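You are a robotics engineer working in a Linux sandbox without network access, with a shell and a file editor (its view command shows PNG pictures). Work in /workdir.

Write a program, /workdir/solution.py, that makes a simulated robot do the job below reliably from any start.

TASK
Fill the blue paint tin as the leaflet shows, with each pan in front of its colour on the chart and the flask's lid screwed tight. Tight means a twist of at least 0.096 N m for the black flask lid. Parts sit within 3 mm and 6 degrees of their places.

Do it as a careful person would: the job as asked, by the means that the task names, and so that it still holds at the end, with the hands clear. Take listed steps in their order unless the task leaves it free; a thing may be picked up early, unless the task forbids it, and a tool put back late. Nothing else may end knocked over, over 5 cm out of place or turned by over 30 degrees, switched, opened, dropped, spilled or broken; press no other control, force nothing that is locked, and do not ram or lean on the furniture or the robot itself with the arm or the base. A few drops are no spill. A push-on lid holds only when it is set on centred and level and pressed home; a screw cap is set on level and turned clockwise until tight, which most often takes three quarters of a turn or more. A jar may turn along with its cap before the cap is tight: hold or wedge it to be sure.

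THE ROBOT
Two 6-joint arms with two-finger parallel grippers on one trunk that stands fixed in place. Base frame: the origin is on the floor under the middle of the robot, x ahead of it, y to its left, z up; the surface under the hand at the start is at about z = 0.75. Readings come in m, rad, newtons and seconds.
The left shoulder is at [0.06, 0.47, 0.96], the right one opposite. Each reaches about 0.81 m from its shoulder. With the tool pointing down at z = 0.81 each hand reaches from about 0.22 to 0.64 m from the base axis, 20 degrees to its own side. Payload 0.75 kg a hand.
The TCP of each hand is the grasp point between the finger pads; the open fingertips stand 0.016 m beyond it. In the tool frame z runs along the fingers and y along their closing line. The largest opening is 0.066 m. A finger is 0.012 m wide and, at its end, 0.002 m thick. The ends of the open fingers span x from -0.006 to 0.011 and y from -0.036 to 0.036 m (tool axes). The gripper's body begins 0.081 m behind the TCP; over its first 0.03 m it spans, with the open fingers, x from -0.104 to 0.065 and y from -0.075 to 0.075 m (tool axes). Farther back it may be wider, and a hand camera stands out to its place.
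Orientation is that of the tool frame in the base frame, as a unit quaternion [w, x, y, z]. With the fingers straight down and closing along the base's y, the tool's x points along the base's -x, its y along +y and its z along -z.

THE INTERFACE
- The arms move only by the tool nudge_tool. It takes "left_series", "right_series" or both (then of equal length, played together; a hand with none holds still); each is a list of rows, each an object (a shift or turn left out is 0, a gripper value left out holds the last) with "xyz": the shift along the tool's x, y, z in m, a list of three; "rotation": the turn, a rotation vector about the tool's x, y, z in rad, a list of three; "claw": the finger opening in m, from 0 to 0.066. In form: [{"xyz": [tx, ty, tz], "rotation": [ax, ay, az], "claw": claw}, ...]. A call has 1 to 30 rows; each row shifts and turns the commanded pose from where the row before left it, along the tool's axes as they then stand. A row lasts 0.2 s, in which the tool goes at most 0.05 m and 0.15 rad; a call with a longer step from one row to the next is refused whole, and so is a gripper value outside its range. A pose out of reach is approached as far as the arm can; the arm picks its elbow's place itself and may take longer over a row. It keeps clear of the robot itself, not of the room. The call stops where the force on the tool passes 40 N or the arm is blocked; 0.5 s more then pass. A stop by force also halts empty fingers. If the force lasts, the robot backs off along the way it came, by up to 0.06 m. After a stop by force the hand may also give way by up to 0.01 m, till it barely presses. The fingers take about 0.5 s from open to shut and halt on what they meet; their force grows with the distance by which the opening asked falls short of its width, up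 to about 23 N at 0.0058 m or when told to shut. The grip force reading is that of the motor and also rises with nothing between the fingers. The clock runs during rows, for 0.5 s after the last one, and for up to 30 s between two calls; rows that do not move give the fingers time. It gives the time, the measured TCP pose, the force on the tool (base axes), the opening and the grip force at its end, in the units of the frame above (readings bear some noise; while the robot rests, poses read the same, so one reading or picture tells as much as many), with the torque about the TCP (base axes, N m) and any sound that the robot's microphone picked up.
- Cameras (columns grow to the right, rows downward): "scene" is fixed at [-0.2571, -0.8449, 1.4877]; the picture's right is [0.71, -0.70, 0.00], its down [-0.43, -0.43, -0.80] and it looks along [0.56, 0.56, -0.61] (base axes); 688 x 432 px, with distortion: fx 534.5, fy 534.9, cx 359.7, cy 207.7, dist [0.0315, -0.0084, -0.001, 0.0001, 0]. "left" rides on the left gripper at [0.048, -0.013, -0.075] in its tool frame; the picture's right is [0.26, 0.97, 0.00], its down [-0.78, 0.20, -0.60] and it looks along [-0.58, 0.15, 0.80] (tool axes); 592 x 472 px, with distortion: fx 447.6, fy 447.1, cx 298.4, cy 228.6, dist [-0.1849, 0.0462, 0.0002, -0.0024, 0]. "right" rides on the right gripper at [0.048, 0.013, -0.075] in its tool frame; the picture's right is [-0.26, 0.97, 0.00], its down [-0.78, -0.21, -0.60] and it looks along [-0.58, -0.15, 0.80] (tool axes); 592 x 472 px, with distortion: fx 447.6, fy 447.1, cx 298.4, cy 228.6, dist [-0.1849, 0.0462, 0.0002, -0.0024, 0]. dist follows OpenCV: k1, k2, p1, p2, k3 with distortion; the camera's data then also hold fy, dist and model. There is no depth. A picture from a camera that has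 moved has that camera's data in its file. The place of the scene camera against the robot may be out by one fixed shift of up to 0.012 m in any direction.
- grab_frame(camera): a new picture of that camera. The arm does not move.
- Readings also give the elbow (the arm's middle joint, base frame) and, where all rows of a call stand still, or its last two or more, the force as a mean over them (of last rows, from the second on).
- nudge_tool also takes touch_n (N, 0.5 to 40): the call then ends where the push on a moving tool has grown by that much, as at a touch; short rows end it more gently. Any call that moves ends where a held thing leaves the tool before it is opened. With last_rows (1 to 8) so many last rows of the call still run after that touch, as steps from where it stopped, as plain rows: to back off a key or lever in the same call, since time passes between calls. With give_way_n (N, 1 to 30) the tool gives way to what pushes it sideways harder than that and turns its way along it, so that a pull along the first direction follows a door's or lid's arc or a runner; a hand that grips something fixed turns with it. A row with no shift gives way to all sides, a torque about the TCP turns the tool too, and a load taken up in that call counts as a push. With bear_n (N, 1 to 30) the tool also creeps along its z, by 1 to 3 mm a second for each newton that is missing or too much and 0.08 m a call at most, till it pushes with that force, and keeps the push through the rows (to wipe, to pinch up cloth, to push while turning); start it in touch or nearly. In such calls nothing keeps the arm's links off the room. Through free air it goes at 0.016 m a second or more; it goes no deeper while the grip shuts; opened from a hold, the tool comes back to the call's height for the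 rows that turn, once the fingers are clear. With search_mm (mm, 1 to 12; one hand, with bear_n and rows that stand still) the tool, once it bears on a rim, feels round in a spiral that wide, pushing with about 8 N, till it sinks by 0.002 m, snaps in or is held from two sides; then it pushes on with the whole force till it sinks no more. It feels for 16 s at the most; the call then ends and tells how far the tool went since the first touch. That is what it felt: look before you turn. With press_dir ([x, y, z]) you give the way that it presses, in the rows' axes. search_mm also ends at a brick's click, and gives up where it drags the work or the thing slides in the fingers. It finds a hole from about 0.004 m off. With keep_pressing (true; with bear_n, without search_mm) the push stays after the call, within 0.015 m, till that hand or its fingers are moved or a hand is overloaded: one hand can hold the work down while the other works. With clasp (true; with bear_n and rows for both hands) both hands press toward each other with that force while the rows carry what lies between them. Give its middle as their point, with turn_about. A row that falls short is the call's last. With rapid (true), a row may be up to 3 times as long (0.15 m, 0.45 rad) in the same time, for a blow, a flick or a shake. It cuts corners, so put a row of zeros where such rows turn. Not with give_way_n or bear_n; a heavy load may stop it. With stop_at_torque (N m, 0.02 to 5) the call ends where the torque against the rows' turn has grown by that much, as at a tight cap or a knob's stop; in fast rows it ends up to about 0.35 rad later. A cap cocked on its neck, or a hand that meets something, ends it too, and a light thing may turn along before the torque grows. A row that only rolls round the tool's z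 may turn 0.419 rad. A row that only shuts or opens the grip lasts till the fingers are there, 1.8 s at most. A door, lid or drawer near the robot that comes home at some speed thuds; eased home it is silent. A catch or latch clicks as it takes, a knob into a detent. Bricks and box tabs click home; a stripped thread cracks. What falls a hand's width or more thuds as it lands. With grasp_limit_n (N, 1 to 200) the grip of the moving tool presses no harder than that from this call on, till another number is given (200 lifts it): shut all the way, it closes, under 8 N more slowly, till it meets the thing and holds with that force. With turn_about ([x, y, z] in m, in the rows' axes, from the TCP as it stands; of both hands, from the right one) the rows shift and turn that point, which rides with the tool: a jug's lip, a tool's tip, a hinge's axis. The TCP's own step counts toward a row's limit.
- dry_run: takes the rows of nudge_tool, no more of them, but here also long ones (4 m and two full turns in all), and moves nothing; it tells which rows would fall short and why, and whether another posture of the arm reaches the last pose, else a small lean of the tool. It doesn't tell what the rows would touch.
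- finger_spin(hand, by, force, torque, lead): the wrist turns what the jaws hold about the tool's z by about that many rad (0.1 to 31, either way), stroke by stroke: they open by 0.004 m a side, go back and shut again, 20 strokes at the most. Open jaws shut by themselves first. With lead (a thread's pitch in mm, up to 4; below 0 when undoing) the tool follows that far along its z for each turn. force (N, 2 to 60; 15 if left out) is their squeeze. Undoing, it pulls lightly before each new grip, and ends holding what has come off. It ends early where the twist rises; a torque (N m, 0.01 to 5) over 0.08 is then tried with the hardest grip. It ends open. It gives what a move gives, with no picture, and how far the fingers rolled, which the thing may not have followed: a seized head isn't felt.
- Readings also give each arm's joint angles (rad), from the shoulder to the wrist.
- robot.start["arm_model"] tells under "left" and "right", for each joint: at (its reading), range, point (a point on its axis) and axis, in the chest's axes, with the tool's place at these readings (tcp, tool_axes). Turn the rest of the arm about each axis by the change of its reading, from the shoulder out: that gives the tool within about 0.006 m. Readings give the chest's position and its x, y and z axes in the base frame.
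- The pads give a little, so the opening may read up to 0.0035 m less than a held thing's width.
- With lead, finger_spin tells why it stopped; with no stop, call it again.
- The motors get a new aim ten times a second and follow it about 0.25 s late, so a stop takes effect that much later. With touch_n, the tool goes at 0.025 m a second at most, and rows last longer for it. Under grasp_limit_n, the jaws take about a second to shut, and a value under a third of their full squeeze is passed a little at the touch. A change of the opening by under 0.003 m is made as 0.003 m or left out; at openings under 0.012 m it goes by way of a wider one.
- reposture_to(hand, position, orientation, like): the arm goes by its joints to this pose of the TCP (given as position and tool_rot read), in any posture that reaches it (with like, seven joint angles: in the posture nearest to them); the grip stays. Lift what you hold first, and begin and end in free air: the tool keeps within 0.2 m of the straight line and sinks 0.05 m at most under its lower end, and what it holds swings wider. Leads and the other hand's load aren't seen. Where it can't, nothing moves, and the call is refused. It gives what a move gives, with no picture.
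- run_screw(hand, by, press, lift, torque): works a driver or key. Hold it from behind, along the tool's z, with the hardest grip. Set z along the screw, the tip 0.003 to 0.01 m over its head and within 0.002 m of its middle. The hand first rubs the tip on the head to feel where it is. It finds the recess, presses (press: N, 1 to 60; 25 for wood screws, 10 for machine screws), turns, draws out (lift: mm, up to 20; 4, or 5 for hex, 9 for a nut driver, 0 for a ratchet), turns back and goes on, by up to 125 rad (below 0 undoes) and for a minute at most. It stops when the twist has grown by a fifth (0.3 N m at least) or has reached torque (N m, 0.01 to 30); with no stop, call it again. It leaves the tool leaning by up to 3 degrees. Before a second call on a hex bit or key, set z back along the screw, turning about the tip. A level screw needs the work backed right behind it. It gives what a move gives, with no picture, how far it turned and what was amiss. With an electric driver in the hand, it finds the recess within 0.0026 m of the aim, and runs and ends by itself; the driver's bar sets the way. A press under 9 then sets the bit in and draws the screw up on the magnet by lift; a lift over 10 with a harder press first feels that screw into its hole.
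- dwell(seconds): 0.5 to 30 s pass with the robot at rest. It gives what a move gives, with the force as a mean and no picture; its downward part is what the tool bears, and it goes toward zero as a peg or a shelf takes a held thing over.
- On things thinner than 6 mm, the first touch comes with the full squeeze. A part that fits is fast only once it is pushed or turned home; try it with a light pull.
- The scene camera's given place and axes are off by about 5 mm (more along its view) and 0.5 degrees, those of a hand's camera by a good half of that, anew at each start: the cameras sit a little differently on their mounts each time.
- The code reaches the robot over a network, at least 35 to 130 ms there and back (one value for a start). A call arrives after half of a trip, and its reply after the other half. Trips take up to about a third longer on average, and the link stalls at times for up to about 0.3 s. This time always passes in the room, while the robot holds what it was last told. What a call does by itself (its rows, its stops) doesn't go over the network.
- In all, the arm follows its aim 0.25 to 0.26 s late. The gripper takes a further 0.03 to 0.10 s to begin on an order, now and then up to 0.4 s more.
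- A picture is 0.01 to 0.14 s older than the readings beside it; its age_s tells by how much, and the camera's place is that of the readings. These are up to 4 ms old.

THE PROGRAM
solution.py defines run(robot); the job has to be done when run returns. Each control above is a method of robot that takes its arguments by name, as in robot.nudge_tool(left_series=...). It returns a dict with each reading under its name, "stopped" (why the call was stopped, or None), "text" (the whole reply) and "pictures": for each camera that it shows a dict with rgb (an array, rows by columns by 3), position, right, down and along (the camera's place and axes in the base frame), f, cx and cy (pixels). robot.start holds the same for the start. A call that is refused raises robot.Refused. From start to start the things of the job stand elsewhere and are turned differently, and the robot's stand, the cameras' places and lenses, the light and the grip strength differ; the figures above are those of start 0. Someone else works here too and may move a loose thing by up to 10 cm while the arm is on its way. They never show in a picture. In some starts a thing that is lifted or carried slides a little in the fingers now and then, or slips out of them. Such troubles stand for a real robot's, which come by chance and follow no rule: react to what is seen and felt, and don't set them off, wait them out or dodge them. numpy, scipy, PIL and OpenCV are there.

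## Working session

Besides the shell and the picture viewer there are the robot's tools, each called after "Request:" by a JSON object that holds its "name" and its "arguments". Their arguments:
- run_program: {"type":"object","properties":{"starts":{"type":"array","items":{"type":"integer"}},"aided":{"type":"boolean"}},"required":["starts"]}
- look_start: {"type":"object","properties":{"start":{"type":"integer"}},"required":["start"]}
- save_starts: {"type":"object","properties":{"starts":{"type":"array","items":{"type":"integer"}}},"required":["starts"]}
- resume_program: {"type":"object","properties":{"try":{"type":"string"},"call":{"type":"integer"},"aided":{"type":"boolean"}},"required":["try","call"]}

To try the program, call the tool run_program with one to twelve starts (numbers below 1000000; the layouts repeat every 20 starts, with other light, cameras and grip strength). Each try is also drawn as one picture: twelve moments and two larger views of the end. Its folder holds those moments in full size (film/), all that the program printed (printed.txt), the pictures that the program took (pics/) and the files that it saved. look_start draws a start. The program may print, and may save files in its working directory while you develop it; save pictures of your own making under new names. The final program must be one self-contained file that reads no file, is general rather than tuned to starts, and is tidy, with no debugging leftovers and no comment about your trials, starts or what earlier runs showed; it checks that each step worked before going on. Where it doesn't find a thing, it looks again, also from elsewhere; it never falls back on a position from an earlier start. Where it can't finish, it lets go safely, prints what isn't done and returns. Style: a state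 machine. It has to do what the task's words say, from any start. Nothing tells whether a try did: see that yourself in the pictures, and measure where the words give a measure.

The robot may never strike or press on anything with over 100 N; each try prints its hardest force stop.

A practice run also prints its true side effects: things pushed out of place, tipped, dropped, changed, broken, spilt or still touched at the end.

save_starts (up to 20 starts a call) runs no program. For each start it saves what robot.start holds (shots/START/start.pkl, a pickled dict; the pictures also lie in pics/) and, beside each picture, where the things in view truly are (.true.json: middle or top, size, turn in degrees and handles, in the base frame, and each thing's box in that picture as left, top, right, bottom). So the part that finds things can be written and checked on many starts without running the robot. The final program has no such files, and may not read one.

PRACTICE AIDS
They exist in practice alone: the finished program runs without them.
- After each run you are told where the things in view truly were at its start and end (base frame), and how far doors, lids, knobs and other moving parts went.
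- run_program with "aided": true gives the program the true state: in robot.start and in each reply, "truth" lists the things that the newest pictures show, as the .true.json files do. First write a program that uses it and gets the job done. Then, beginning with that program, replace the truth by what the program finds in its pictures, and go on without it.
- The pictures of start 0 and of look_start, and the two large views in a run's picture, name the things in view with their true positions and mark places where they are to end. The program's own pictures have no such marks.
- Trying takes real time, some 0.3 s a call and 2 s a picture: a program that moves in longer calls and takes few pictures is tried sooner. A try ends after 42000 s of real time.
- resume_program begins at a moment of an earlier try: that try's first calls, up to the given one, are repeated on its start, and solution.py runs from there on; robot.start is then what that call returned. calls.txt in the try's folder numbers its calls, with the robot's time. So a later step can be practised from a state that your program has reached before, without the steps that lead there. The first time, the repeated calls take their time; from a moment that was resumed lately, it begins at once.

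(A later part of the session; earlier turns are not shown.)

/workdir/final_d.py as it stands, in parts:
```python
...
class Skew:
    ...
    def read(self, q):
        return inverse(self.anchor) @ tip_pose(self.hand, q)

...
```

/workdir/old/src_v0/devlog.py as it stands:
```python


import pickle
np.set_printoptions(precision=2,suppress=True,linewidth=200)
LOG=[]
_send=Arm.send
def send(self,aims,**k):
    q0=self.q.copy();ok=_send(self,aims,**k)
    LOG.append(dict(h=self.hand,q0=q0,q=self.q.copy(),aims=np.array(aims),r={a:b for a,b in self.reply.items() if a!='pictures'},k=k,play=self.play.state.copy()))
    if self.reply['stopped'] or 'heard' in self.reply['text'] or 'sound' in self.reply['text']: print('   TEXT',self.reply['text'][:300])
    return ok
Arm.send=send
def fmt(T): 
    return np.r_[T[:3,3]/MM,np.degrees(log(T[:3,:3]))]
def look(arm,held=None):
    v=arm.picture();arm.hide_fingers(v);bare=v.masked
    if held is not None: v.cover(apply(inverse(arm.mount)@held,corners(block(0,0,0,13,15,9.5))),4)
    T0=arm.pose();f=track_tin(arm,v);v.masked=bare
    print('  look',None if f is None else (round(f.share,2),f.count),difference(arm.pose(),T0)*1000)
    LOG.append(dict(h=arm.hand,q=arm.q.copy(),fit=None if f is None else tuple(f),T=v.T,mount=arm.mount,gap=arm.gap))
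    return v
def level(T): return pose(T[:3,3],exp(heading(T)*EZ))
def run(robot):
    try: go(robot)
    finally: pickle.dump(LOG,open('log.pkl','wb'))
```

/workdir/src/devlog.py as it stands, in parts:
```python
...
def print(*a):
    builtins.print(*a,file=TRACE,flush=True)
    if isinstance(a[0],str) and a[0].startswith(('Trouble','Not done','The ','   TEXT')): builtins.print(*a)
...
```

View /workdir/runs/056_start83/film.png

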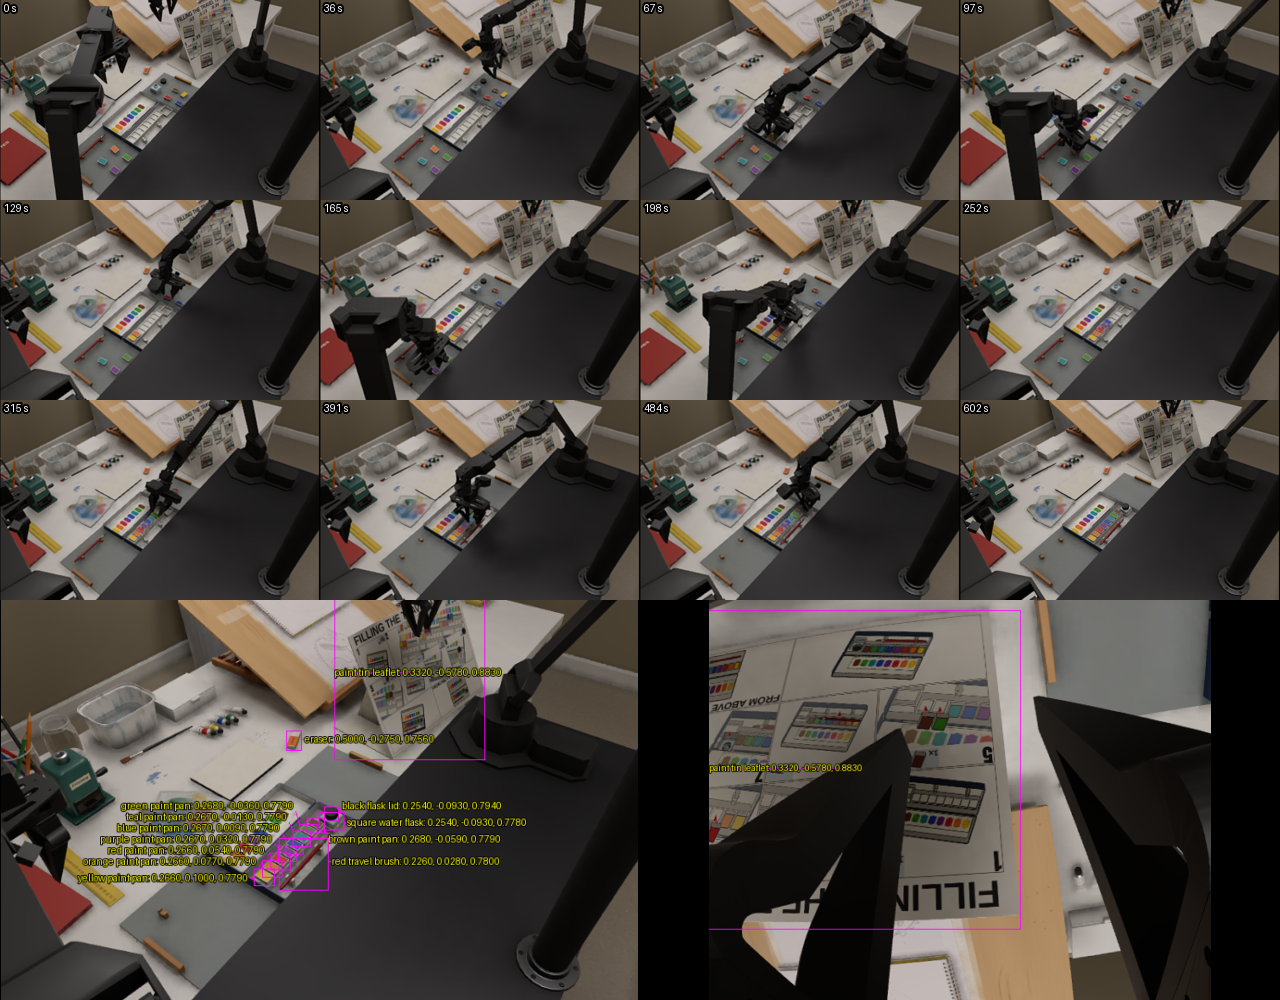

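Request:
{"name": "run_program", "arguments": {"starts": [96,97,98,99,300,301,302,303,304,305,306,307]}}

```text
start 96: the program ran to its end; ended at 664 s after 359 calls; force stops 0; side effects: none; picture: runs/057_start96/film.png
truly, at the start (base frame, m): yellow paint pan middle [0.233, -0.275, 0.762], turned -85.0 degrees; orange paint pan middle [0.293, 0.115, 0.762], turned -97.0 degrees; red paint pan middle [0.293, -0.215, 0.762], turned -87.0 degrees; purple paint pan middle [0.237, 0.182, 0.762], turned 90.0 degrees; blue paint pan middle [0.233, -0.215, 0.762], turned -94.0 degrees; teal paint pan middle [0.293, 0.175, 0.762], turned -82.0 degrees; green paint pan middle [0.233, 0.115, 0.762], turned -92.0 degrees; brown paint pan middle [0.293, -0.275, 0.762], turned -84.0 degrees; red travel brush middle [0.367, 0.158, 0.77], turned -33.0 degrees; square water flask middle [0.367, -0.225, 0.774], turned -90.0 degrees; black flask lid middle [0.367, -0.295, 0.763], turned -90.0 degrees; blue paint tin middle [0.252, -0.05, 0.769], turned -90.0 degrees; paint parts board middle [0.305, -0.05, 0.761], turned -90.0 degrees; paint tin lid middle [0.356, -0.05, 0.762], turned to 180.0 degrees (shut 0.0, open 180.0); paint rag middle [0.533, 0.022, 0.759], its own corners [[0.612, 0.078, 0.754], [0.626, -0.006, 0.753], [0.474, -0.073, 0.753], [0.449, 0.091, 0.754]], 80% lying open; eraser middle [0.5, -0.325, 0.756], turned -65.0 degrees
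truly, at the end (base frame, m): yellow paint pan middle [0.267, 0.052, 0.779], turned 90.0 degrees; orange paint pan middle [0.267, 0.029, 0.779], turned -90.0 degrees; red paint pan middle [0.267, 0.007, 0.779], turned -90.0 degrees; purple paint pan middle [0.267, -0.016, 0.779], turned 90.0 degrees; blue paint pan middle [0.268, -0.039, 0.779], turned 90.0 degrees; teal paint pan middle [0.268, -0.061, 0.779], turned -90.0 degrees; green paint pan middle [0.268, -0.084, 0.779], turned 90.0 degrees; brown paint pan middle [0.268, -0.106, 0.779], turned -90.0 degrees; red travel brush middle [0.227, -0.018, 0.78], turned -178.0 degrees; square water flask middle [0.253, -0.141, 0.778], turned -91.0 degrees; black flask lid middle [0.253, -0.141, 0.794], turned -121.0 degrees; paint tin leaflet middle [0.332, -0.604, 0.883], turned -93.0 degrees; eraser middle [0.5, -0.325, 0.756], turned -65.0 degrees
truly, parts that move: paint tin lid turns from 0 (shut) to 180 (open) degrees: 180 at the start, 180 to 180 on the way, 180 at the end

start 97: the program ran to its end; ended at 610 s after 324 calls; force stops 0; side effects: none; picture: runs/057_start97/film.png
truly, at the start (base frame, m): yellow paint pan middle [0.333, -0.225, 0.762], turned -85.0 degrees; orange paint pan middle [0.393, 0.165, 0.762], turned -97.0 degrees; red paint pan middle [0.378, -0.181, 0.762], turned -31.0 degrees; purple paint pan middle [0.333, 0.225, 0.762], turned -90.0 degrees; blue paint pan middle [0.333, -0.165, 0.762], turned -94.0 degrees; teal paint pan middle [0.393, 0.225, 0.762], turned -82.0 degrees; green paint pan middle [0.317, 0.164, 0.762], turned -161.0 degrees; brown paint pan middle [0.393, -0.225, 0.762], turned -84.0 degrees; red travel brush middle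 [0.467, 0.208, 0.77], turned -32.0 degrees; square water flask middle [0.467, -0.175, 0.774], turned -90.0 degrees; black flask lid middle [0.467, -0.245, 0.763], turned -90.0 degrees; blue paint tin middle [0.352, 0.0, 0.769], turned -90.0 degrees; paint parts board middle [0.405, 0.0, 0.761], turned -90.0 degrees; paint tin lid middle [0.456, 0.0, 0.762], turned to 180.0 degrees (shut 0.0, open 180.0); eraser middle [0.6, -0.275, 0.756], turned -65.0 degrees
truly, at the end (base frame, m): yellow paint pan middle [0.365, 0.099, 0.779], turned 91.0 degrees; orange paint pan middle [0.365, 0.076, 0.779], turned -89.0 degrees; red paint pan middle [0.366, 0.054, 0.779], turned -89.0 degrees; purple paint pan middle [0.366, 0.032, 0.779], turned -89.0 degrees; blue paint pan middle [0.366, 0.009, 0.779], turned -89.0 degrees; teal paint pan middle [0.366, -0.013, 0.779], turned -89.0 degrees; green paint pan middle [0.366, -0.037, 0.779], turned 91.0 degrees; brown paint pan middle [0.367, -0.059, 0.779], turned -89.0 degrees; red travel brush middle [0.326, 0.029, 0.78], turned -178.0 degrees; square water flask middle [0.352, -0.094, 0.778], turned -90.0 degrees; black flask lid middle [0.352, -0.094, 0.794], turned -131.0 degrees; paint tin leaflet middle [0.464, -0.561, 0.883], turned -92.0 degrees
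truly, parts that move: paint tin lid turns from 0 (shut) to 180 (open) degrees: 180 at the start, 180 to 180 on the way, 180 at the end

start 98: the program ran to its end; ended at 561 s after 314 calls; force stops 0; side effects: none; picture: runs/057_start98/film.png
truly, at the start (base frame, m): yellow paint pan middle [0.333, -0.075, 0.762], turned -85.0 degrees; orange paint pan middle [0.411, 0.298, 0.762], turned -105.0 degrees; red paint pan middle [0.393, -0.015, 0.762], turned -87.0 degrees; purple paint pan middle [0.333, 0.375, 0.762], turned -90.0 degrees; blue paint pan middle [0.333, -0.015, 0.762], turned -94.0 degrees; teal paint pan middle [0.406, 0.392, 0.762], turned 13.0 degrees; green paint pan middle [0.333, 0.315, 0.762], turned -92.0 degrees; brown paint pan middle [0.393, -0.075, 0.762], turned -84.0 degrees; red travel brush middle [0.467, 0.358, 0.77], turned -34.0 degrees; square water flask middle [0.468, -0.044, 0.774], turned -148.0 degrees; black flask lid middle [0.47, -0.113, 0.763], turned 6.0 degrees; blue paint tin middle [0.352, 0.15, 0.769], turned -90.0 degrees; paint parts board middle [0.405, 0.15, 0.761], turned -90.0 degrees; paint tin lid middle [0.456, 0.15, 0.762], turned to 180.0 degrees (shut 0.0, open 180.0); eraser middle [0.6, -0.125, 0.756], turned -65.0 degrees; paint rag middle [0.633, 0.222, 0.759], its own corners [[0.712, 0.278, 0.754], [0.726, 0.194, 0.753], [0.574, 0.127, 0.753], [0.549, 0.291, 0.754]], 80% lying open
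truly, at the end (base frame, m): yellow paint pan middle [0.365, 0.252, 0.779], turned -90.0 degrees; orange paint pan middle [0.365, 0.23, 0.779], turned 90.0 degrees; red paint pan middle [0.365, 0.207, 0.779], turned -90.0 degrees; purple paint pan middle [0.365, 0.184, 0.779], turned -90.0 degrees; blue paint pan middle [0.365, 0.161, 0.779], turned -90.0 degrees; teal paint pan middle [0.366, 0.139, 0.779], turned 90.0 degrees; green paint pan middle [0.365, 0.117, 0.779], turned 90.0 degrees; brown paint pan middle [0.366, 0.094, 0.779], turned 90.0 degrees; red travel brush middle [0.325, 0.181, 0.78], turned -179.0 degrees; square water flask middle [0.351, 0.059, 0.778], turned -91.0 degrees; black flask lid middle [0.351, 0.059, 0.794], turned 96.0 degrees; paint tin leaflet middle [0.424, -0.438, 0.883], turned -93.0 degrees; blue paint tin middle [0.35, 0.152, 0.769], turned -90.0 degrees
truly, parts that move: paint tin lid turns from 0 (shut) to 180 (open) degrees: 180 at the start, 180 to 180 on the way, 180 at the end

start 99: the program ran to its end; ended at 698 s after 379 calls; force stops 0; side effects: none; picture: runs/057_start99/film.png
truly, at the start (base frame, m): yellow paint pan middle [0.233, -0.275, 0.762], turned -85.0 degrees; orange paint pan middle [0.293, 0.115, 0.762], turned -97.0 degrees; red paint pan middle [0.293, -0.215, 0.762], turned -87.0 degrees; purple paint pan middle [0.233, 0.175, 0.762], turned -90.0 degrees; blue paint pan middle [0.233, -0.215, 0.762], turned -94.0 degrees; teal paint pan middle [0.293, 0.175, 0.762], turned -82.0 degrees; green paint pan middle [0.233, 0.115, 0.762], turned -92.0 degrees; brown paint pan middle [0.293, -0.275, 0.762], turned -84.0 degrees; red travel brush middle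 [0.367, 0.158, 0.77], turned -32.0 degrees; square water flask middle [0.365, -0.242, 0.774], turned -118.0 degrees; black flask lid middle [0.364, -0.31, 0.763], turned 137.0 degrees; paint tin lid middle [0.356, -0.05, 0.762], turned to 180.0 degrees (shut 0.0, open 180.0); paint parts board middle [0.305, -0.05, 0.761], turned -90.0 degrees; blue paint tin middle [0.252, -0.05, 0.769], turned -90.0 degrees; paint rag middle [0.533, 0.022, 0.759], its own corners [[0.612, 0.078, 0.754], [0.626, -0.006, 0.753], [0.474, -0.073, 0.753], [0.449, 0.091, 0.754]], 80% lying open; paint tin leaflet middle [0.301, -0.608, 0.883], turned -89.0 degrees
truly, at the end (base frame, m): yellow paint pan middle [0.267, 0.053, 0.779], turned 90.0 degrees; orange paint pan middle [0.267, 0.03, 0.779], turned -90.0 degrees; red paint pan middle [0.268, 0.008, 0.779], turned -89.0 degrees; purple paint pan middle [0.268, -0.015, 0.779], turned 90.0 degrees; blue paint pan middle [0.268, -0.037, 0.779], turned 90.0 degrees; teal paint pan middle [0.268, -0.06, 0.779], turned -90.0 degrees; green paint pan middle [0.268, -0.083, 0.779], turned 90.0 degrees; brown paint pan middle [0.269, -0.105, 0.779], turned -90.0 degrees; red travel brush middle [0.228, -0.019, 0.78], turned -178.0 degrees; square water flask middle [0.254, -0.14, 0.778], turned -1.0 degrees; black flask lid middle [0.254, -0.14, 0.794], turned 106.0 degrees; paint tin leaflet middle [0.301, -0.608, 0.883], turned -89.0 degrees; eraser middle [0.5, -0.325, 0.756], turned -65.0 degrees
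truly, parts that move: paint tin lid turns from 0 (shut) to 180 (open) degrees: 180 at the start, 180 to 180 on the way, 180 at the end

start 300: the program ran to its end; ended at 593 s after 309 calls; force stops 0; side effects: none; picture: runs/057_start300/film.png
truly, at the start (base frame, m): yellow paint pan middle [0.34, -0.23, 0.762], turned -65.0 degrees; orange paint pan middle [0.393, 0.165, 0.762], turned -97.0 degrees; red paint pan middle [0.393, -0.165, 0.762], turned -87.0 degrees; purple paint pan middle [0.333, 0.225, 0.762], turned -90.0 degrees; blue paint pan middle [0.333, -0.165, 0.762], turned -94.0 degrees; teal paint pan middle [0.393, 0.225, 0.762], turned -82.0 degrees; green paint pan middle [0.333, 0.165, 0.762], turned -92.0 degrees; brown paint pan middle [0.393, -0.225, 0.762], turned -84.0 degrees; red travel brush middle [0.467, 0.208, 0.77], turned -33.0 degrees; square water flask middle [0.467, -0.175, 0.774], turned -90.0 degrees; black flask lid middle [0.448, -0.236, 0.763], turned -95.0 degrees; blue paint tin middle [0.352, 0.0, 0.769], turned -90.0 degrees; paint parts board middle [0.405, 0.0, 0.761], turned -90.0 degrees; paint tin lid middle [0.456, 0.0, 0.762], turned to 180.0 degrees (shut 0.0, open 180.0); paint rag middle [0.633, 0.072, 0.759], its own corners [[0.712, 0.128, 0.754], [0.726, 0.044, 0.753], [0.574, -0.023, 0.753], [0.549, 0.141, 0.754]], 80% lying open; eraser middle [0.6, -0.275, 0.756], turned -65.0 degrees
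truly, at the end (base frame, m): yellow paint pan middle [0.366, 0.099, 0.779], turned 90.0 degrees; orange paint pan middle [0.366, 0.077, 0.779], turned -90.0 degrees; red paint pan middle [0.366, 0.054, 0.779], turned -90.0 degrees; purple paint pan middle [0.366, 0.032, 0.779], turned -90.0 degrees; blue paint pan middle [0.366, 0.009, 0.779], turned -90.0 degrees; teal paint pan middle [0.366, -0.014, 0.779], turned -90.0 degrees; green paint pan middle [0.366, -0.036, 0.779], turned -90.0 degrees; brown paint pan middle [0.366, -0.059, 0.779], turned -90.0 degrees; red travel brush middle [0.326, 0.03, 0.78], turned -179.0 degrees; square water flask middle [0.351, -0.094, 0.778], turned -91.0 degrees; black flask lid middle [0.351, -0.094, 0.794], turned -126.0 degrees; paint tin leaflet middle [0.406, -0.578, 0.883], turned -92.0 degrees
truly, parts that move: paint tin lid turns from 0 (shut) to 180 (open) degrees: 180 at the start, 180 to 180 on the way, 180 at the end

start 301: the program ran to its end; ended at 745 s after 399 calls; force stops 0; side effects: none; picture: runs/057_start301/film.png
truly, at the start (base frame, m): yellow paint pan middle [0.233, -0.275, 0.762], turned -85.0 degrees; orange paint pan middle [0.293, 0.115, 0.762], turned -97.0 degrees; red paint pan middle [0.293, -0.215, 0.762], turned -87.0 degrees; purple paint pan middle [0.233, 0.175, 0.762], turned -90.0 degrees; blue paint pan middle [0.233, -0.215, 0.762], turned -94.0 degrees; teal paint pan middle [0.312, 0.188, 0.762], turned -56.0 degrees; green paint pan middle [0.233, 0.115, 0.762], turned -92.0 degrees; brown paint pan middle [0.293, -0.275, 0.762], turned -84.0 degrees; red travel brush middle [0.367, 0.158, 0.77], turned -34.0 degrees; square water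 flask middle [0.367, -0.225, 0.774], turned -90.0 degrees; black flask lid middle [0.385, -0.292, 0.763], turned -76.0 degrees; paint tin lid middle [0.356, -0.05, 0.762], turned to 180.0 degrees (shut 0.0, open 180.0); paint parts board middle [0.305, -0.05, 0.761], turned -90.0 degrees; blue paint tin middle [0.252, -0.05, 0.769], turned -90.0 degrees; paint rag middle [0.533, 0.022, 0.759], its own corners [[0.612, 0.078, 0.754], [0.626, -0.006, 0.753], [0.474, -0.073, 0.753], [0.449, 0.091, 0.754]], 80% lying open; eraser middle [0.5, -0.325, 0.756], turned -65.0 degrees
truly, at the end (base frame, m): yellow paint pan middle [0.268, 0.053, 0.779], turned -90.0 degrees; orange paint pan middle [0.268, 0.031, 0.779], turned -90.0 degrees; red paint pan middle [0.268, 0.008, 0.779], turned -90.0 degrees; purple paint pan middle [0.268, -0.015, 0.779], turned -90.0 degrees; blue paint pan middle [0.268, -0.037, 0.779], turned 90.0 degrees; teal paint pan middle [0.268, -0.06, 0.779], turned -90.0 degrees; green paint pan middle [0.268, -0.082, 0.779], turned 91.0 degrees; brown paint pan middle [0.269, -0.105, 0.779], turned -90.0 degrees; red travel brush middle [0.228, -0.018, 0.78], turned -178.0 degrees; square water flask middle [0.254, -0.14, 0.778], turned -91.0 degrees; black flask lid middle [0.254, -0.14, 0.794], turned -106.0 degrees; paint tin leaflet middle [0.324, -0.606, 0.883], turned -98.0 degrees; eraser middle [0.5, -0.325, 0.756], turned -65.0 degrees
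truly, parts that move: paint tin lid turns from 0 (shut) to 180 (open) degrees: 180 at the start, 180 to 180 on the way, 180 at the end

start 302: the program ran to its end; ended at 633 s after 340 calls; force stops 0; side effects: none; picture: runs/057_start302/film.png
truly, at the start (base frame, m): yellow paint pan middle [0.383, -0.175, 0.762], turned -85.0 degrees; orange paint pan middle [0.443, 0.215, 0.762], turned -97.0 degrees; red paint pan middle [0.443, -0.115, 0.762], turned -87.0 degrees; purple paint pan middle [0.383, 0.275, 0.762], turned -90.0 degrees; blue paint pan middle [0.383, -0.115, 0.762], turned -94.0 degrees; teal paint pan middle [0.443, 0.275, 0.762], turned -82.0 degrees; green paint pan middle [0.368, 0.197, 0.762], turned 58.0 degrees; brown paint pan middle [0.443, -0.175, 0.762], turned -84.0 degrees; red travel brush middle [0.517, 0.258, 0.77], turned -32.0 degrees; square water flask middle [0.517, -0.125, 0.774], turned -90.0 degrees; black flask lid middle [0.517, -0.195, 0.763], turned -90.0 degrees; blue paint tin middle [0.402, 0.05, 0.769], turned -90.0 degrees; paint parts board middle [0.455, 0.05, 0.761], turned -90.0 degrees; paint tin leaflet middle [0.473, -0.512, 0.883], turned -93.0 degrees; paint tin lid middle [0.506, 0.05, 0.762], turned to 180.0 degrees (shut 0.0, open 180.0); eraser middle [0.65, -0.225, 0.756], turned -65.0 degrees
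truly, at the end (base frame, m): yellow paint pan middle [0.416, 0.15, 0.779], turned -90.0 degrees; orange paint pan middle [0.416, 0.127, 0.779], turned 90.0 degrees; red paint pan middle [0.416, 0.105, 0.779], turned -89.0 degrees; purple paint pan middle [0.416, 0.082, 0.779], turned -90.0 degrees; blue paint pan middle [0.416, 0.059, 0.779], turned -90.0 degrees; teal paint pan middle [0.417, 0.037, 0.779], turned -89.0 degrees; green paint pan middle [0.417, 0.015, 0.779], turned -90.0 degrees; brown paint pan middle [0.417, -0.008, 0.779], turned -90.0 degrees; red travel brush middle [0.377, 0.08, 0.78], turned -178.0 degrees; square water flask middle [0.402, -0.043, 0.778], turned -1.0 degrees; black flask lid middle [0.402, -0.043, 0.794], turned -121.0 degrees; paint tin leaflet middle [0.473, -0.512, 0.883], turned -93.0 degrees
truly, parts that move: paint tin lid turns from 0 (shut) to 180 (open) degrees: 180 at the start, 180 to 180 on the way, 180 at the end

start 303: the program ran to its end; ended at 614 s after 333 calls; force stops 0; side effects: none; picture: runs/057_start303/film.png
truly, at the start (base frame, m): yellow paint pan middle [0.246, -0.222, 0.762], turned 172.0 degrees; orange paint pan middle [0.293, 0.165, 0.762], turned -97.0 degrees; red paint pan middle [0.293, -0.165, 0.762], turned -87.0 degrees; purple paint pan middle [0.233, 0.225, 0.762], turned -90.0 degrees; blue paint pan middle [0.233, -0.165, 0.762], turned -94.0 degrees; teal paint pan middle [0.293, 0.225, 0.762], turned -82.0 degrees; green paint pan middle [0.233, 0.165, 0.762], turned -92.0 degrees; brown paint pan middle [0.293, -0.225, 0.762], turned -84.0 degrees; red travel brush middle [0.367, 0.208, 0.77], turned -33.0 degrees; square water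 flask middle [0.367, -0.175, 0.774], turned -90.0 degrees; black flask lid middle [0.377, -0.247, 0.763], turned -177.0 degrees; paint tin lid middle [0.356, 0.0, 0.762], turned to 180.0 degrees (shut 0.0, open 180.0); eraser middle [0.5, -0.275, 0.756], turned -65.0 degrees; blue paint tin middle [0.252, 0.0, 0.769], turned -90.0 degrees; paint parts board middle [0.305, 0.0, 0.761], turned -90.0 degrees; paint rag middle [0.533, 0.072, 0.759], its own corners [[0.612, 0.128, 0.754], [0.626, 0.044, 0.753], [0.474, -0.023, 0.753], [0.449, 0.141, 0.754]], 80% lying open
truly, at the end (base frame, m): yellow paint pan middle [0.266, 0.102, 0.779], turned -89.0 degrees; orange paint pan middle [0.267, 0.079, 0.779], turned -89.0 degrees; red paint pan middle [0.267, 0.056, 0.779], turned -89.0 degrees; purple paint pan middle [0.267, 0.034, 0.779], turned 90.0 degrees; blue paint pan middle [0.267, 0.011, 0.779], turned -89.0 degrees; teal paint pan middle [0.267, -0.012, 0.779], turned -89.0 degrees; green paint pan middle [0.268, -0.034, 0.779], turned -90.0 degrees; brown paint pan middle [0.268, -0.056, 0.779], turned -90.0 degrees; red travel brush middle [0.227, 0.03, 0.78], turned -178.0 degrees; square water flask middle [0.253, -0.091, 0.778], turned -90.0 degrees; black flask lid middle [0.253, -0.091, 0.794], turned 153.0 degrees; paint tin leaflet middle [0.332, -0.578, 0.883], turned -97.0 degrees; eraser middle [0.5, -0.275, 0.756], turned -65.0 degrees
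truly, parts that move: paint tin lid turns from 0 (shut) to 180 (open) degrees: 180 at the start, 180 to 180 on the way, 180 at the end

start 304: the program ran to its end; ended at 714 s after 374 calls; force stops 0; side effects: none; picture: runs/057_start304/film.png
truly, at the start (base frame, m): yellow paint pan middle [0.418, -0.126, 0.762], turned -2.0 degrees; orange paint pan middle [0.493, 0.265, 0.762], turned -97.0 degrees; red paint pan middle [0.493, -0.065, 0.762], turned -87.0 degrees; purple paint pan middle [0.416, 0.34, 0.762], turned 86.0 degrees; blue paint pan middle [0.433, -0.065, 0.762], turned -94.0 degrees; teal paint pan middle [0.48, 0.337, 0.762], turned -147.0 degrees; green paint pan middle [0.433, 0.265, 0.762], turned -92.0 degrees; brown paint pan middle [0.493, -0.125, 0.762], turned -84.0 degrees; red travel brush middle [0.567, 0.308, 0.77], turned -31.0 degrees; square water flask middle [0.567, -0.075, 0.774], turned -90.0 degrees; black flask lid middle [0.553, -0.156, 0.763], turned 125.0 degrees; blue paint tin middle [0.452, 0.1, 0.769], turned -90.0 degrees; paint parts board middle [0.505, 0.1, 0.761], turned -90.0 degrees; paint tin lid middle [0.556, 0.1, 0.762], turned to 180.0 degrees (shut 0.0, open 180.0); paint tin leaflet middle [0.55, -0.456, 0.883], turned -95.0 degrees; paint rag middle [0.733, 0.172, 0.759], its own corners [[0.812, 0.228, 0.754], [0.826, 0.144, 0.753], [0.674, 0.077, 0.753], [0.649, 0.241, 0.754]], 80% lying open
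truly, at the end (base frame, m): yellow paint pan middle [0.466, 0.201, 0.779], turned 90.0 degrees; orange paint pan middle [0.466, 0.178, 0.779], turned 90.0 degrees; red paint pan middle [0.466, 0.156, 0.779], turned -90.0 degrees; purple paint pan middle [0.466, 0.133, 0.779], turned 90.0 degrees; blue paint pan middle [0.466, 0.11, 0.779], turned -90.0 degrees; teal paint pan middle [0.466, 0.088, 0.779], turned -90.0 degrees; green paint pan middle [0.466, 0.065, 0.779], turned 90.0 degrees; brown paint pan middle [0.466, 0.043, 0.779], turned -90.0 degrees; red travel brush middle [0.426, 0.13, 0.78], turned -179.0 degrees; square water flask middle [0.45, 0.008, 0.778], turned -1.0 degrees; black flask lid middle [0.45, 0.008, 0.794], turned -160.0 degrees; paint tin leaflet middle [0.55, -0.456, 0.883], turned -95.0 degrees
truly, parts that move: paint tin lid turns from 0 (shut) to 180 (open) degrees: 180 at the start, 180 to 180 on the way, 180 at the end

start 305: the program ran to its end; ended at 666 s after 364 calls; force stops 0; side effects: none; picture: runs/057_start305/film.png
truly, at the start (base frame, m): yellow paint pan middle [0.414, -0.124, 0.762], turned 0.0 degrees; orange paint pan middle [0.493, 0.265, 0.762], turned -97.0 degrees; red paint pan middle [0.493, -0.065, 0.762], turned -87.0 degrees; purple paint pan middle [0.433, 0.325, 0.762], turned -90.0 degrees; blue paint pan middle [0.433, -0.065, 0.762], turned -94.0 degrees; teal paint pan middle [0.493, 0.325, 0.762], turned -82.0 degrees; green paint pan middle [0.42, 0.279, 0.762], turned -136.0 degrees; brown paint pan middle [0.493, -0.125, 0.762], turned -84.0 degrees; red travel brush middle [0.567, 0.308, 0.77], turned -31.0 degrees; square water flask middle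 [0.554, -0.063, 0.774], turned 89.0 degrees; black flask lid middle [0.567, -0.145, 0.763], turned -90.0 degrees; blue paint tin middle [0.452, 0.1, 0.769], turned -90.0 degrees; paint parts board middle [0.505, 0.1, 0.761], turned -90.0 degrees; paint tin lid middle [0.556, 0.1, 0.762], turned to 180.0 degrees (shut 0.0, open 180.0)
truly, at the end (base frame, m): yellow paint pan middle [0.465, 0.202, 0.779], turned 90.0 degrees; orange paint pan middle [0.465, 0.179, 0.779], turned 89.0 degrees; red paint pan middle [0.465, 0.156, 0.779], turned -90.0 degrees; purple paint pan middle [0.465, 0.134, 0.779], turned -91.0 degrees; blue paint pan middle [0.465, 0.111, 0.779], turned -90.0 degrees; teal paint pan middle [0.465, 0.089, 0.779], turned -90.0 degrees; green paint pan middle [0.465, 0.066, 0.779], turned 90.0 degrees; brown paint pan middle [0.464, 0.043, 0.779], turned -90.0 degrees; red travel brush middle [0.425, 0.133, 0.78], turned -179.0 degrees; square water flask middle [0.45, 0.009, 0.778], turned 179.0 degrees; black flask lid middle [0.45, 0.009, 0.794], turned -16.0 degrees; paint tin leaflet middle [0.526, -0.477, 0.883], turned -95.0 degrees
truly, parts that move: paint tin lid turns from 0 (shut) to 180 (open) degrees: 180 at the start, 180 to 180 on the way, 180 at the end

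start 306: the program ran to its end; ended at 603 s after 338 calls; force stops 0; side effects: none; picture: runs/057_start306/film.png
truly, at the start (base frame, m): yellow paint pan middle [0.233, -0.075, 0.762], turned -85.0 degrees; orange paint pan middle [0.293, 0.315, 0.762], turned -97.0 degrees; red paint pan middle [0.309, -0.008, 0.762], turned 20.0 degrees; purple paint pan middle [0.252, 0.359, 0.762], turned -176.0 degrees; blue paint pan middle [0.233, -0.015, 0.762], turned -94.0 degrees; teal paint pan middle [0.293, 0.375, 0.762], turned -82.0 degrees; green paint pan middle [0.233, 0.315, 0.762], turned -92.0 degrees; brown paint pan middle [0.308, -0.093, 0.762], turned 153.0 degrees; red travel brush middle [0.367, 0.358, 0.77], turned -34.0 degrees; square water flask middle [0.367, -0.025, 0.774], turned -90.0 degrees; black flask lid middle [0.367, -0.095, 0.763], turned -90.0 degrees; paint tin lid middle [0.356, 0.15, 0.762], turned to 180.0 degrees (shut 0.0, open 180.0); paint parts board middle [0.305, 0.15, 0.761], turned -90.0 degrees; eraser middle [0.5, -0.125, 0.756], turned -65.0 degrees; blue paint tin middle [0.252, 0.15, 0.769], turned -90.0 degrees; watercolour block middle [0.54, 0.035, 0.754], turned -90.0 degrees
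truly, at the end (base frame, m): yellow paint pan middle [0.267, 0.251, 0.779], turned -90.0 degrees; orange paint pan middle [0.267, 0.228, 0.779], turned 91.0 degrees; red paint pan middle [0.267, 0.206, 0.779], turned -90.0 degrees; purple paint pan middle [0.267, 0.183, 0.779], turned 90.0 degrees; blue paint pan middle [0.267, 0.16, 0.779], turned 90.0 degrees; teal paint pan middle [0.267, 0.138, 0.779], turned -90.0 degrees; green paint pan middle [0.266, 0.116, 0.779], turned -90.0 degrees; brown paint pan middle [0.267, 0.093, 0.779], turned 90.0 degrees; red travel brush middle [0.226, 0.181, 0.78], turned -179.0 degrees; square water flask middle [0.252, 0.058, 0.778], turned -91.0 degrees; black flask lid middle [0.252, 0.058, 0.794], turned -136.0 degrees; paint tin leaflet middle [0.354, -0.415, 0.883], turned -82.0 degrees; blue paint tin middle [0.252, 0.151, 0.769], turned -90.0 degrees; paint tin lid middle [0.356, 0.151, 0.762], turned to 180.0 degrees (shut 0.0, open 180.0); creature sketch middle [0.584, -0.473, 0.835], its own corners [[0.501, -0.354, 0.797], [0.501, -0.592, 0.796], [0.667, -0.591, 0.874], [0.667, -0.354, 0.874]], 93% lying open; paint parts board middle [0.305, 0.15, 0.761], turned -90.0 degrees
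truly, parts that move: paint tin lid turns from 0 (shut) to 180 (open) degrees: 180 at the start, 180 to 180 on the way, 180 at the end

start 307: the program ran to its end; ended at 571 s after 322 calls; force stops 0; side effects: none; picture: runs/057_start307/film.png
truly, at the start (base frame, m): yellow paint pan middle [0.336, -0.141, 0.762], turned 139.0 degrees; orange paint pan middle [0.393, 0.265, 0.762], turned -97.0 degrees; red paint pan middle [0.393, -0.065, 0.762], turned -87.0 degrees; purple paint pan middle [0.333, 0.325, 0.762], turned -90.0 degrees; blue paint pan middle [0.333, -0.065, 0.762], turned -94.0 degrees; teal paint pan middle [0.393, 0.325, 0.762], turned -82.0 degrees; green paint pan middle [0.325, 0.257, 0.762], turned -43.0 degrees; brown paint pan middle [0.393, -0.125, 0.762], turned -84.0 degrees; red travel brush middle [0.467, 0.308, 0.77], turned -33.0 degrees; square water flask middle [0.467, -0.075, 0.774], turned -90.0 degrees; black flask lid middle [0.478, -0.132, 0.763], turned -12.0 degrees; blue paint tin middle [0.352, 0.1, 0.769], turned -90.0 degrees; paint parts board middle [0.405, 0.1, 0.761], turned -90.0 degrees; paint tin lid middle [0.456, 0.1, 0.762], turned to 180.0 degrees (shut 0.0, open 180.0); paint rag middle [0.633, 0.172, 0.759], its own corners [[0.712, 0.228, 0.754], [0.726, 0.144, 0.753], [0.574, 0.077, 0.753], [0.549, 0.241, 0.754]], 80% lying open; eraser middle [0.6, -0.175, 0.756], turned -65.0 degrees
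truly, at the end (base frame, m): yellow paint pan middle [0.367, 0.202, 0.779], turned 90.0 degrees; orange paint pan middle [0.367, 0.18, 0.779], turned 90.0 degrees; red paint pan middle [0.367, 0.157, 0.779], turned -90.0 degrees; purple paint pan middle [0.367, 0.134, 0.779], turned -90.0 degrees; blue paint pan middle [0.367, 0.112, 0.779], turned -90.0 degrees; teal paint pan middle [0.367, 0.089, 0.779], turned -90.0 degrees; green paint pan middle [0.367, 0.067, 0.779], turned -90.0 degrees; brown paint pan middle [0.367, 0.044, 0.779], turned -90.0 degrees; red travel brush middle [0.327, 0.131, 0.78], turned -179.0 degrees; square water flask middle [0.352, 0.009, 0.778], turned -91.0 degrees; black flask lid middle [0.352, 0.009, 0.794], turned -39.0 degrees; paint tin leaflet middle [0.435, -0.487, 0.883], turned -86.0 degrees
truly, parts that move: paint tin lid turns from 0 (shut) to 180 (open) degrees: 180 at the start, 180 to 180 on the way, 180 at the end
```

```bash
cd /workdir && awk '/PLAN flask lid/{f=1} f' runs/055_start65/trace.txt | grep -v "^     move" | cut -c1-330 | head -70; cat src/devlog.py | sed -n 30,67p
```

```text
PLAN flask lid right cost 4.2 tilt 20 final
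PICK flask lid
   look 81 right False [0. 0. 0. 0. 0. 0.] t 501.7
     fit flask lid 1.0 [ 117.4 -246.1    0.3    0.1   -0.1  -90. ]
     seen []
   look 82 right False [0. 0. 0. 0. 0. 0.] t 503.6
     fit flask lid 0.98 [ 117.7 -246.2   -0.6   -0.3    0.1  -90. ]
     gap 26.9 held [-0.  -0.4  0.4 -0.1  0.  -0. ]
CARRY flask lid
   look 83 right True [ 1.4 -0.5 -0.5  0.2 -1.6 -1.4] t 513.3
     fit flask lid 0.91 [  0.4 -91.9  53.5   0.1  -0.2 -15.3]
     fit flask lid 0.93 [  0.4 -92.1  53.6  -0.5  -0.1 -15.3]
CAP flask lid
   look 84 right True [-0.1 -0.1 -0.1 -0.6  0.1 -0.1] t 517.9
     fit flask lid 0.96 [  0.4 -92.6  46.2   0.2   0.2 -15.2]
     fit flask lid 1.0 [  0.2 -93.3  46.7  -1.4   0.4 -15.2]
   look 85 right True [ 0.1 -0.1 -0.   0.3 -0.2 -1.1] t 520.7
     fit flask lid 0.93 [  0.3 -92.6  34.7   0.3  -0.  -15.2]
     fit flask lid 0.93 [  0.3 -92.6  34.7   0.1   0.  -15.2]
TURN flask lid
     twists [9. 8. 6. 8. 8.] 5 [  0.4 -92.5  34.    0.2  -0.1 -90.1]
REGRIP flask lid
   look 86 right True [-0.2  0.2 -0.  -0.   0.2  0.9] t 534.5
TURN flask lid
     twists [ 9.  8.  6.  8.  8. 15. 10. 10. 15. 12. 13. 18. 14. 17.] 14 [  0.5 -92.3  31.2   0.1  -0.1 -85.5]
REGRIP flask lid
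   look 87 right True [-0.1 -0.   0.2  0.6  0.5  0. ] t 554.3
TURN flask lid
     twists [10. 15. 12. 13. 18. 14. 17.  6.  7.  5.  6.  5.  6.  7.] 21 [  0.1 -91.2  31.4   0.1  -0.1 -90.5]
REGRIP flask lid
   look 88 right True [-0.3 -0.1  0.1  0.   0.1 -1.1] t 572.7
TURN flask lid
     twists [17.  6.  7.  5.  6.  5.  6.  7.  5.  9.  8.  7.  8.  8.] 27 [  0.1 -91.9  31.4   0.2  -0.1 -90.9]
REGRIP flask lid
   look 89 right True [ 0.2 -0.1 -0.1 -0.   0.1  1.9] t 589.8
TURN flask lid
     twists [ 6.  7.  5.  9.  8.  7.  8.  8.  8. 10. 11.  9.  5. 11.] 33 [  0.4 -92.   31.4   0.2  -0.2 -90.5]
REGRIP flask lid
   look 90 right True [-0.1 -0.2 -0.  -0.1  0.1 -1. ] t 606.7
TURN flask lid
     twists [ 8.  8.  8. 10. 11.  9.  5. 11.  8.  9.  3.  7. 11.  8.] 39 [  0.3 -92.1  31.8   0.1  -0.3 -90.4]
REGRIP flask lid
   look 91 right True [-0.1  0.3  0.   0.   0.  -0.2] t 623.5
TURN flask lid
     twists [11.  8.  9.  3.  7. 11.  8. 12. 11.  9. 15.  7.  8. 10.] 46 [  0.  -91.9  31.9   0.3  -0.1 -85.3]
REGRIP flask lid
   look 92 right True [-0.2 -0.2  0.   0.2  0.7 -1.7] t 641.4
TURN flask lid
     twists [12. 11.  9. 15.  7.  8. 10.  8.  6.  6.  6.  5. 15. 15.] 53 [  0.6 -91.9  31.8   0.2  -0.1 -90.5]
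REGRIP flask lid
   look 93 right True [ 0.  -0.   0.   0.  -0.   0.4] t 659.6
TURN flask lid
     twists [10.  8.  6.  6.  6.  5. 15. 15. 17. 15. 19. 24. 42. 35.] 59 [  0.2 -91.4  31.2  -0.1  -0.  -30. ]
RELEASE flask lid
   look 94 right True [ 0.4 -0.7  0.3  0.2 -0.3  0.6] t 671.5
     fit flask lid 0.96 [  0.1 -92.5  29.7  -0.1   0.1 -30. ]
INSPECT None
   look 95 left True [ 0.3 -0.1  0.1 -0.5  0.5 -1.2] t 682.6
     fit yellow pan 1.0 [ 15.3 100.5  17.    0.    0.   -0. ]
     fit orange pan 1.0 [15.3 77.4 17.   0.   0.1 -0.1]
     fit red pan 1.0 [15.4 54.9 16.7 -0.   0.2  0.1]
     fit purple pan 1.0 [15.4 32.6 16.4  0.   0.2 -0. ]
     fit blue pan 1.0 [15.4 10.  16.7  0.1  0.1  0. ]
     fit teal pan 1.0 [ 15.2 -13.   16.5   0.2   0.2  -0.2]
     fit green pan 1.0 [ 15.4 -35.8  16.4   0.3   0.2  -0.2]
     fit brown pan 1.0 [ 15.4 -58.4  16.3   0.4   0.3  -0.1]
     fit brush 1.0 [-24.6  29.   24.4  -0.   -0.    0. ]
     fit flask lid 0.98 [ -0.1 -92.4  31.2   0.1   0.    0. ]
FINISH None
_look=Job.look
def look(self):
    T0=self.arm.pose();v=_look(self);NCALL[0]+=1
    print('   look',NCALL[0],self.arm.hand,v.anchored,difference(self.arm.pose(),T0)*1000,'t',self.arm.reply['t'])
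    LOG.append(dict(h=self.arm.hand,q=self.arm.q.copy(),T=v.T,mount=self.arm.mount,gap=self.arm.gap,held=self.held,part=self.part and self.part.name,anchor=self.arm.skew.anchor,anchored=v.anchored))
    return v
Job.look=look
_fit=Part.fit
def fit(self,view,T,spread,search):
    r=_fit(self,view,T,spread,search)
    if search!=10 or spread[2] is not None and np.ndim(spread)==1 and spread[2]==0.0007: print('     fit',self.name,round(r[1],2),fmt(r[0]))
    return r
Part.fit=fit
_note=Job.note_parts
def note(self,view,heights=(0,)):
    s=_note(self,view,heights);print('     seen',[(p.name,(p.pose[:3,3]/MM).round().astype(int).tolist()) for p in s]);return s
Job.note_parts=note
def traced(name):
    f=getattr(Job,name)
    def g(self):
        if name not in('choose',): print(name.upper(),self.part and self.part.name)
        r=f(self)
        if name=='choose' and r==self.pick:
            p=self.plan;print('PLAN',self.part.name,p.arm.hand,'cost %.1f'%p.cost,'tilt %.0f'%np.degrees(np.arccos(-p.hold[2,2])),'final' if p.final else fmt(p.goal))
        if name=='pick' and self.held is not None: print('     gap',self.arm.gap,'held',fmt(self.plan.hold@self.held))
        if name=='turn': print('     twists',np.round(np.array(self.part.twists[-14:])*100),len(self.part.twists),fmt(self.arm.pose()@self.held))
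        if name=='locate_tin': print('     anchor',fmt(self.arms[0].skew.anchor))
        return r
    setattr(Job,name,g)
for n in 'prepare locate_tin survey choose search pick carry set_down insert lower lay_in cap release recover finish turn regrip inspect'.split():
    if hasattr(Job,n): traced(n)
def run(robot):
    job=Job(robot)
    try: job.run()
    finally:
        pickle.dump(LOG,open('log.pkl','wb'))
        state=dict(parts=[(type(p).__name__,{**p.__dict__,'failed':[]}) for p in job.parts],arms=[dict(skew=a.skew.__dict__,play=a.play.__dict__,command=a.command,mount=a.mount,parked=a.parked) for a in job.arms],held=job.held,plan=job.plan and job.plan._replace(arm=job.plan.arm.hand)._asdict())
        pickle.dump(state,open('state.pkl','wb'))
```

```bash
cd /workdir && cat > t39.py <<'E'
import glob,re,numpy as np
for run in sorted(glob.glob('runs/034*')+glob.glob('runs/042*')+glob.glob('runs/054*')+glob.glob('runs/055*')):
    try: txt=open(run+'/trace.txt').read()
    except: continue
    tw=[]
    for m in re.finditer(r'twists \[([^\]]*)\] (\d+)',txt):
        v=list(map(float,m[1].split()));n=int(m[2]);k=n-len(tw)
        if k>0: tw+=([np.nan]*k+v)[-k:]
    if not tw: continue
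    tw=np.array(tw);b=np.nanmedian(tw[:24]);r=tw-b
    pre=r[:-7]
    m4=max(np.nanmean(pre[i:i+4]) for i in range(len(pre)-3))
    print(run[5:],len(tw),'base',b,'pre max4 %.0f'%m4,'end',r[-7:].round().astype(int).tolist())
E
python3 t39.py 2>/dev/null
```

```text
034_start55 60 base 12.5 pre max4 10 end [0, 0, -2, 12, 26, 26, 30]
034_start57 60 base 10.5 pre max4 6 end [10, 8, 8, 16, 14, 32, 48]
042_start60 52 base 13.0 pre max4 2 end [4, 11, 17, 13, 15, 29, 24]
042_start61 68 base 13.0 pre max4 8 end [-3, 0, 16, 20, 17, 25, 20]
042_start62 57 base 13.0 pre max4 5 end [4, 9, 13, 17, 23, 21, 40]
042_start63 66 base 15.0 pre max4 12 end [2, 9, 7, 13, 19, 21, 40]
042_start64 58 base 5.5 pre max4 8 end [6, 8, 16, 14, 18, 20, 34]
042_start65 56 base 9.0 pre max4 4 end [8, 6, 13, 13, 15, 24, 29]
042_start67 59 base 14.0 pre max4 11 end [14, 16, 19, 7, 11, 23, 26]
042_start68 55 base 12.0 pre max4 2 end [-2, 5, 24, 16, 13, 19, 42]
042_start69 54 base 16.0 pre max4 4 end [-3, 3, 8, 18, 21, 21, 31]
042_start70 57 base 15.0 pre max4 4 end [14, 13, 12, 20, 21, 21, 27]
042_start71 58 base 12.0 pre max4 12 end [21, 17, 15, 16, 15, 20, 21]
054_start133 58 base 13.0 pre max4 4 end [0, 1, 8, 21, 15, 30, 18]
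054_start171 53 base 13.0 pre max4 2 end [3, -3, 9, 15, 14, 30, 33]
054_start203 70 base 12.5 pre max4 12 end [4, 6, 8, 16, 24, 30, 26]
054_start224 53 base 7.0 pre max4 6 end [-1, -1, 12, 19, 17, 21, 28]
054_start225 51 base 10.0 pre max4 2 end [-5, -5, 3, 12, 13, 24, 37]
054_start250 57 base 16.5 pre max4 4 end [6, 10, 10, 8, 14, 28, 30]
054_start254 59 base 18.0 pre max4 4 end [-2, 12, 10, 14, 16, 21, 34]
054_start263 61 base 15.5 pre max4 8 end [4, -4, -4, 8, 22, 20, 32]
054_start283 57 base 17.0 pre max4 6 end [4, 12, 14, 16, 13, 23, 46]
054_start293 53 base 14.0 pre max4 4 end [-8, -1, 5, 11, 13, 24, 35]
054_start81 55 base 20.0 pre max4 3 end [1, 3, 13, 14, 23, 24, 18]
055_start203 55 base 18.5 pre max4 4 end [2, 16, 18, 14, 20, 20, 32]
055_start224 54 base 6.0 pre max4 3 end [5, 12, 16, 17, 15, 26, 32]
055_start225 58 base 8.0 pre max4 4 end [4, 13, 9, 18, 23, 12, 34]
055_start250 57 base 17.0 pre max4 5 end [9, 9, 13, 20, 14, 18, 30]
055_start64 57 base 5.0 pre max4 4 end [3, 12, 14, 18, 19, 24, 37]
055_start65 59 base 8.0 pre max4 8 end [7, 9, 7, 11, 16, 34, 27]
055_start81 70 base 15.0 pre max4 11 end [5, 10, 9, 16, 23, 32, 30]
055_start82 57 base 15.0 pre max4 5 end [0, -3, 10, 12, 15, 22, 34]
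```

```bash
cd /workdir; cat runs/*/printed.txt runs/*/trace.txt 2>/dev/null | grep -E "^(Trouble|Not done|The )" | sed -E 's/(yellow|orange|red|purple|blue|teal|green|brown) pan/pan/' | cut -c1-110 | sort | uniq -c | sort -rn | head -30; grep -lE "left the fingers|leaves|has left" runs/*/printed.txt runs/*/trace.txt runs/*/calls.txt 2>/dev/null | head -20
```

```text
     90 Trouble: the pan is not where it was
     68 Trouble: dropped
     38 Trouble: the brush does not sit in its place
     32 Trouble: the right hand is held back
     24 Not done: the pan.
     22 Not done: the flask lid.
     21 Not done: the flask.
     20 Trouble: the pan does not go in
     16 Trouble: the tin was not seen where it had been
     16 Not done: the brush.
     14 The pan was not found.
     11 Trouble: the flask is not where it was
     11 Trouble: the fingers missed the pan
     11 Trouble: the brush is not where it was
      6 Trouble: the left hand is held back
      6 Trouble: the flask has caught on the bay
      5 The flask was not found.
      4 Trouble: the paint tin was not found
      4 Trouble: the flask is not where it was put
      4 Trouble: the flask does not go in
      4 Trouble: a pose is out of the left arm's reach
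      4 Not done: the whole job.
      3 Trouble: the flask lid is not where it was put
      3 Trouble: the flask lid is not where it was
      3 The flask lid was not found.
      2 Trouble: the left arm stopped: stopped in row 14 (left hand): the held thing left the tool; the commanded pose
      2 Trouble: TEST DROP pan [19.7 47.  26.1  0.2 -0.1  3.3]
      2 Trouble: TEST DROP pan [17.7  3.2 24.5  0.  -0.1 -0.2]
      2 Trouble: TEST DROP pan [16.8 80.6 48.2 -0.1 -0.3  0.1]
      2 Trouble: TEST DROP pan [15.8 91.5 25.5  0.2 -0.2  4.6]
```

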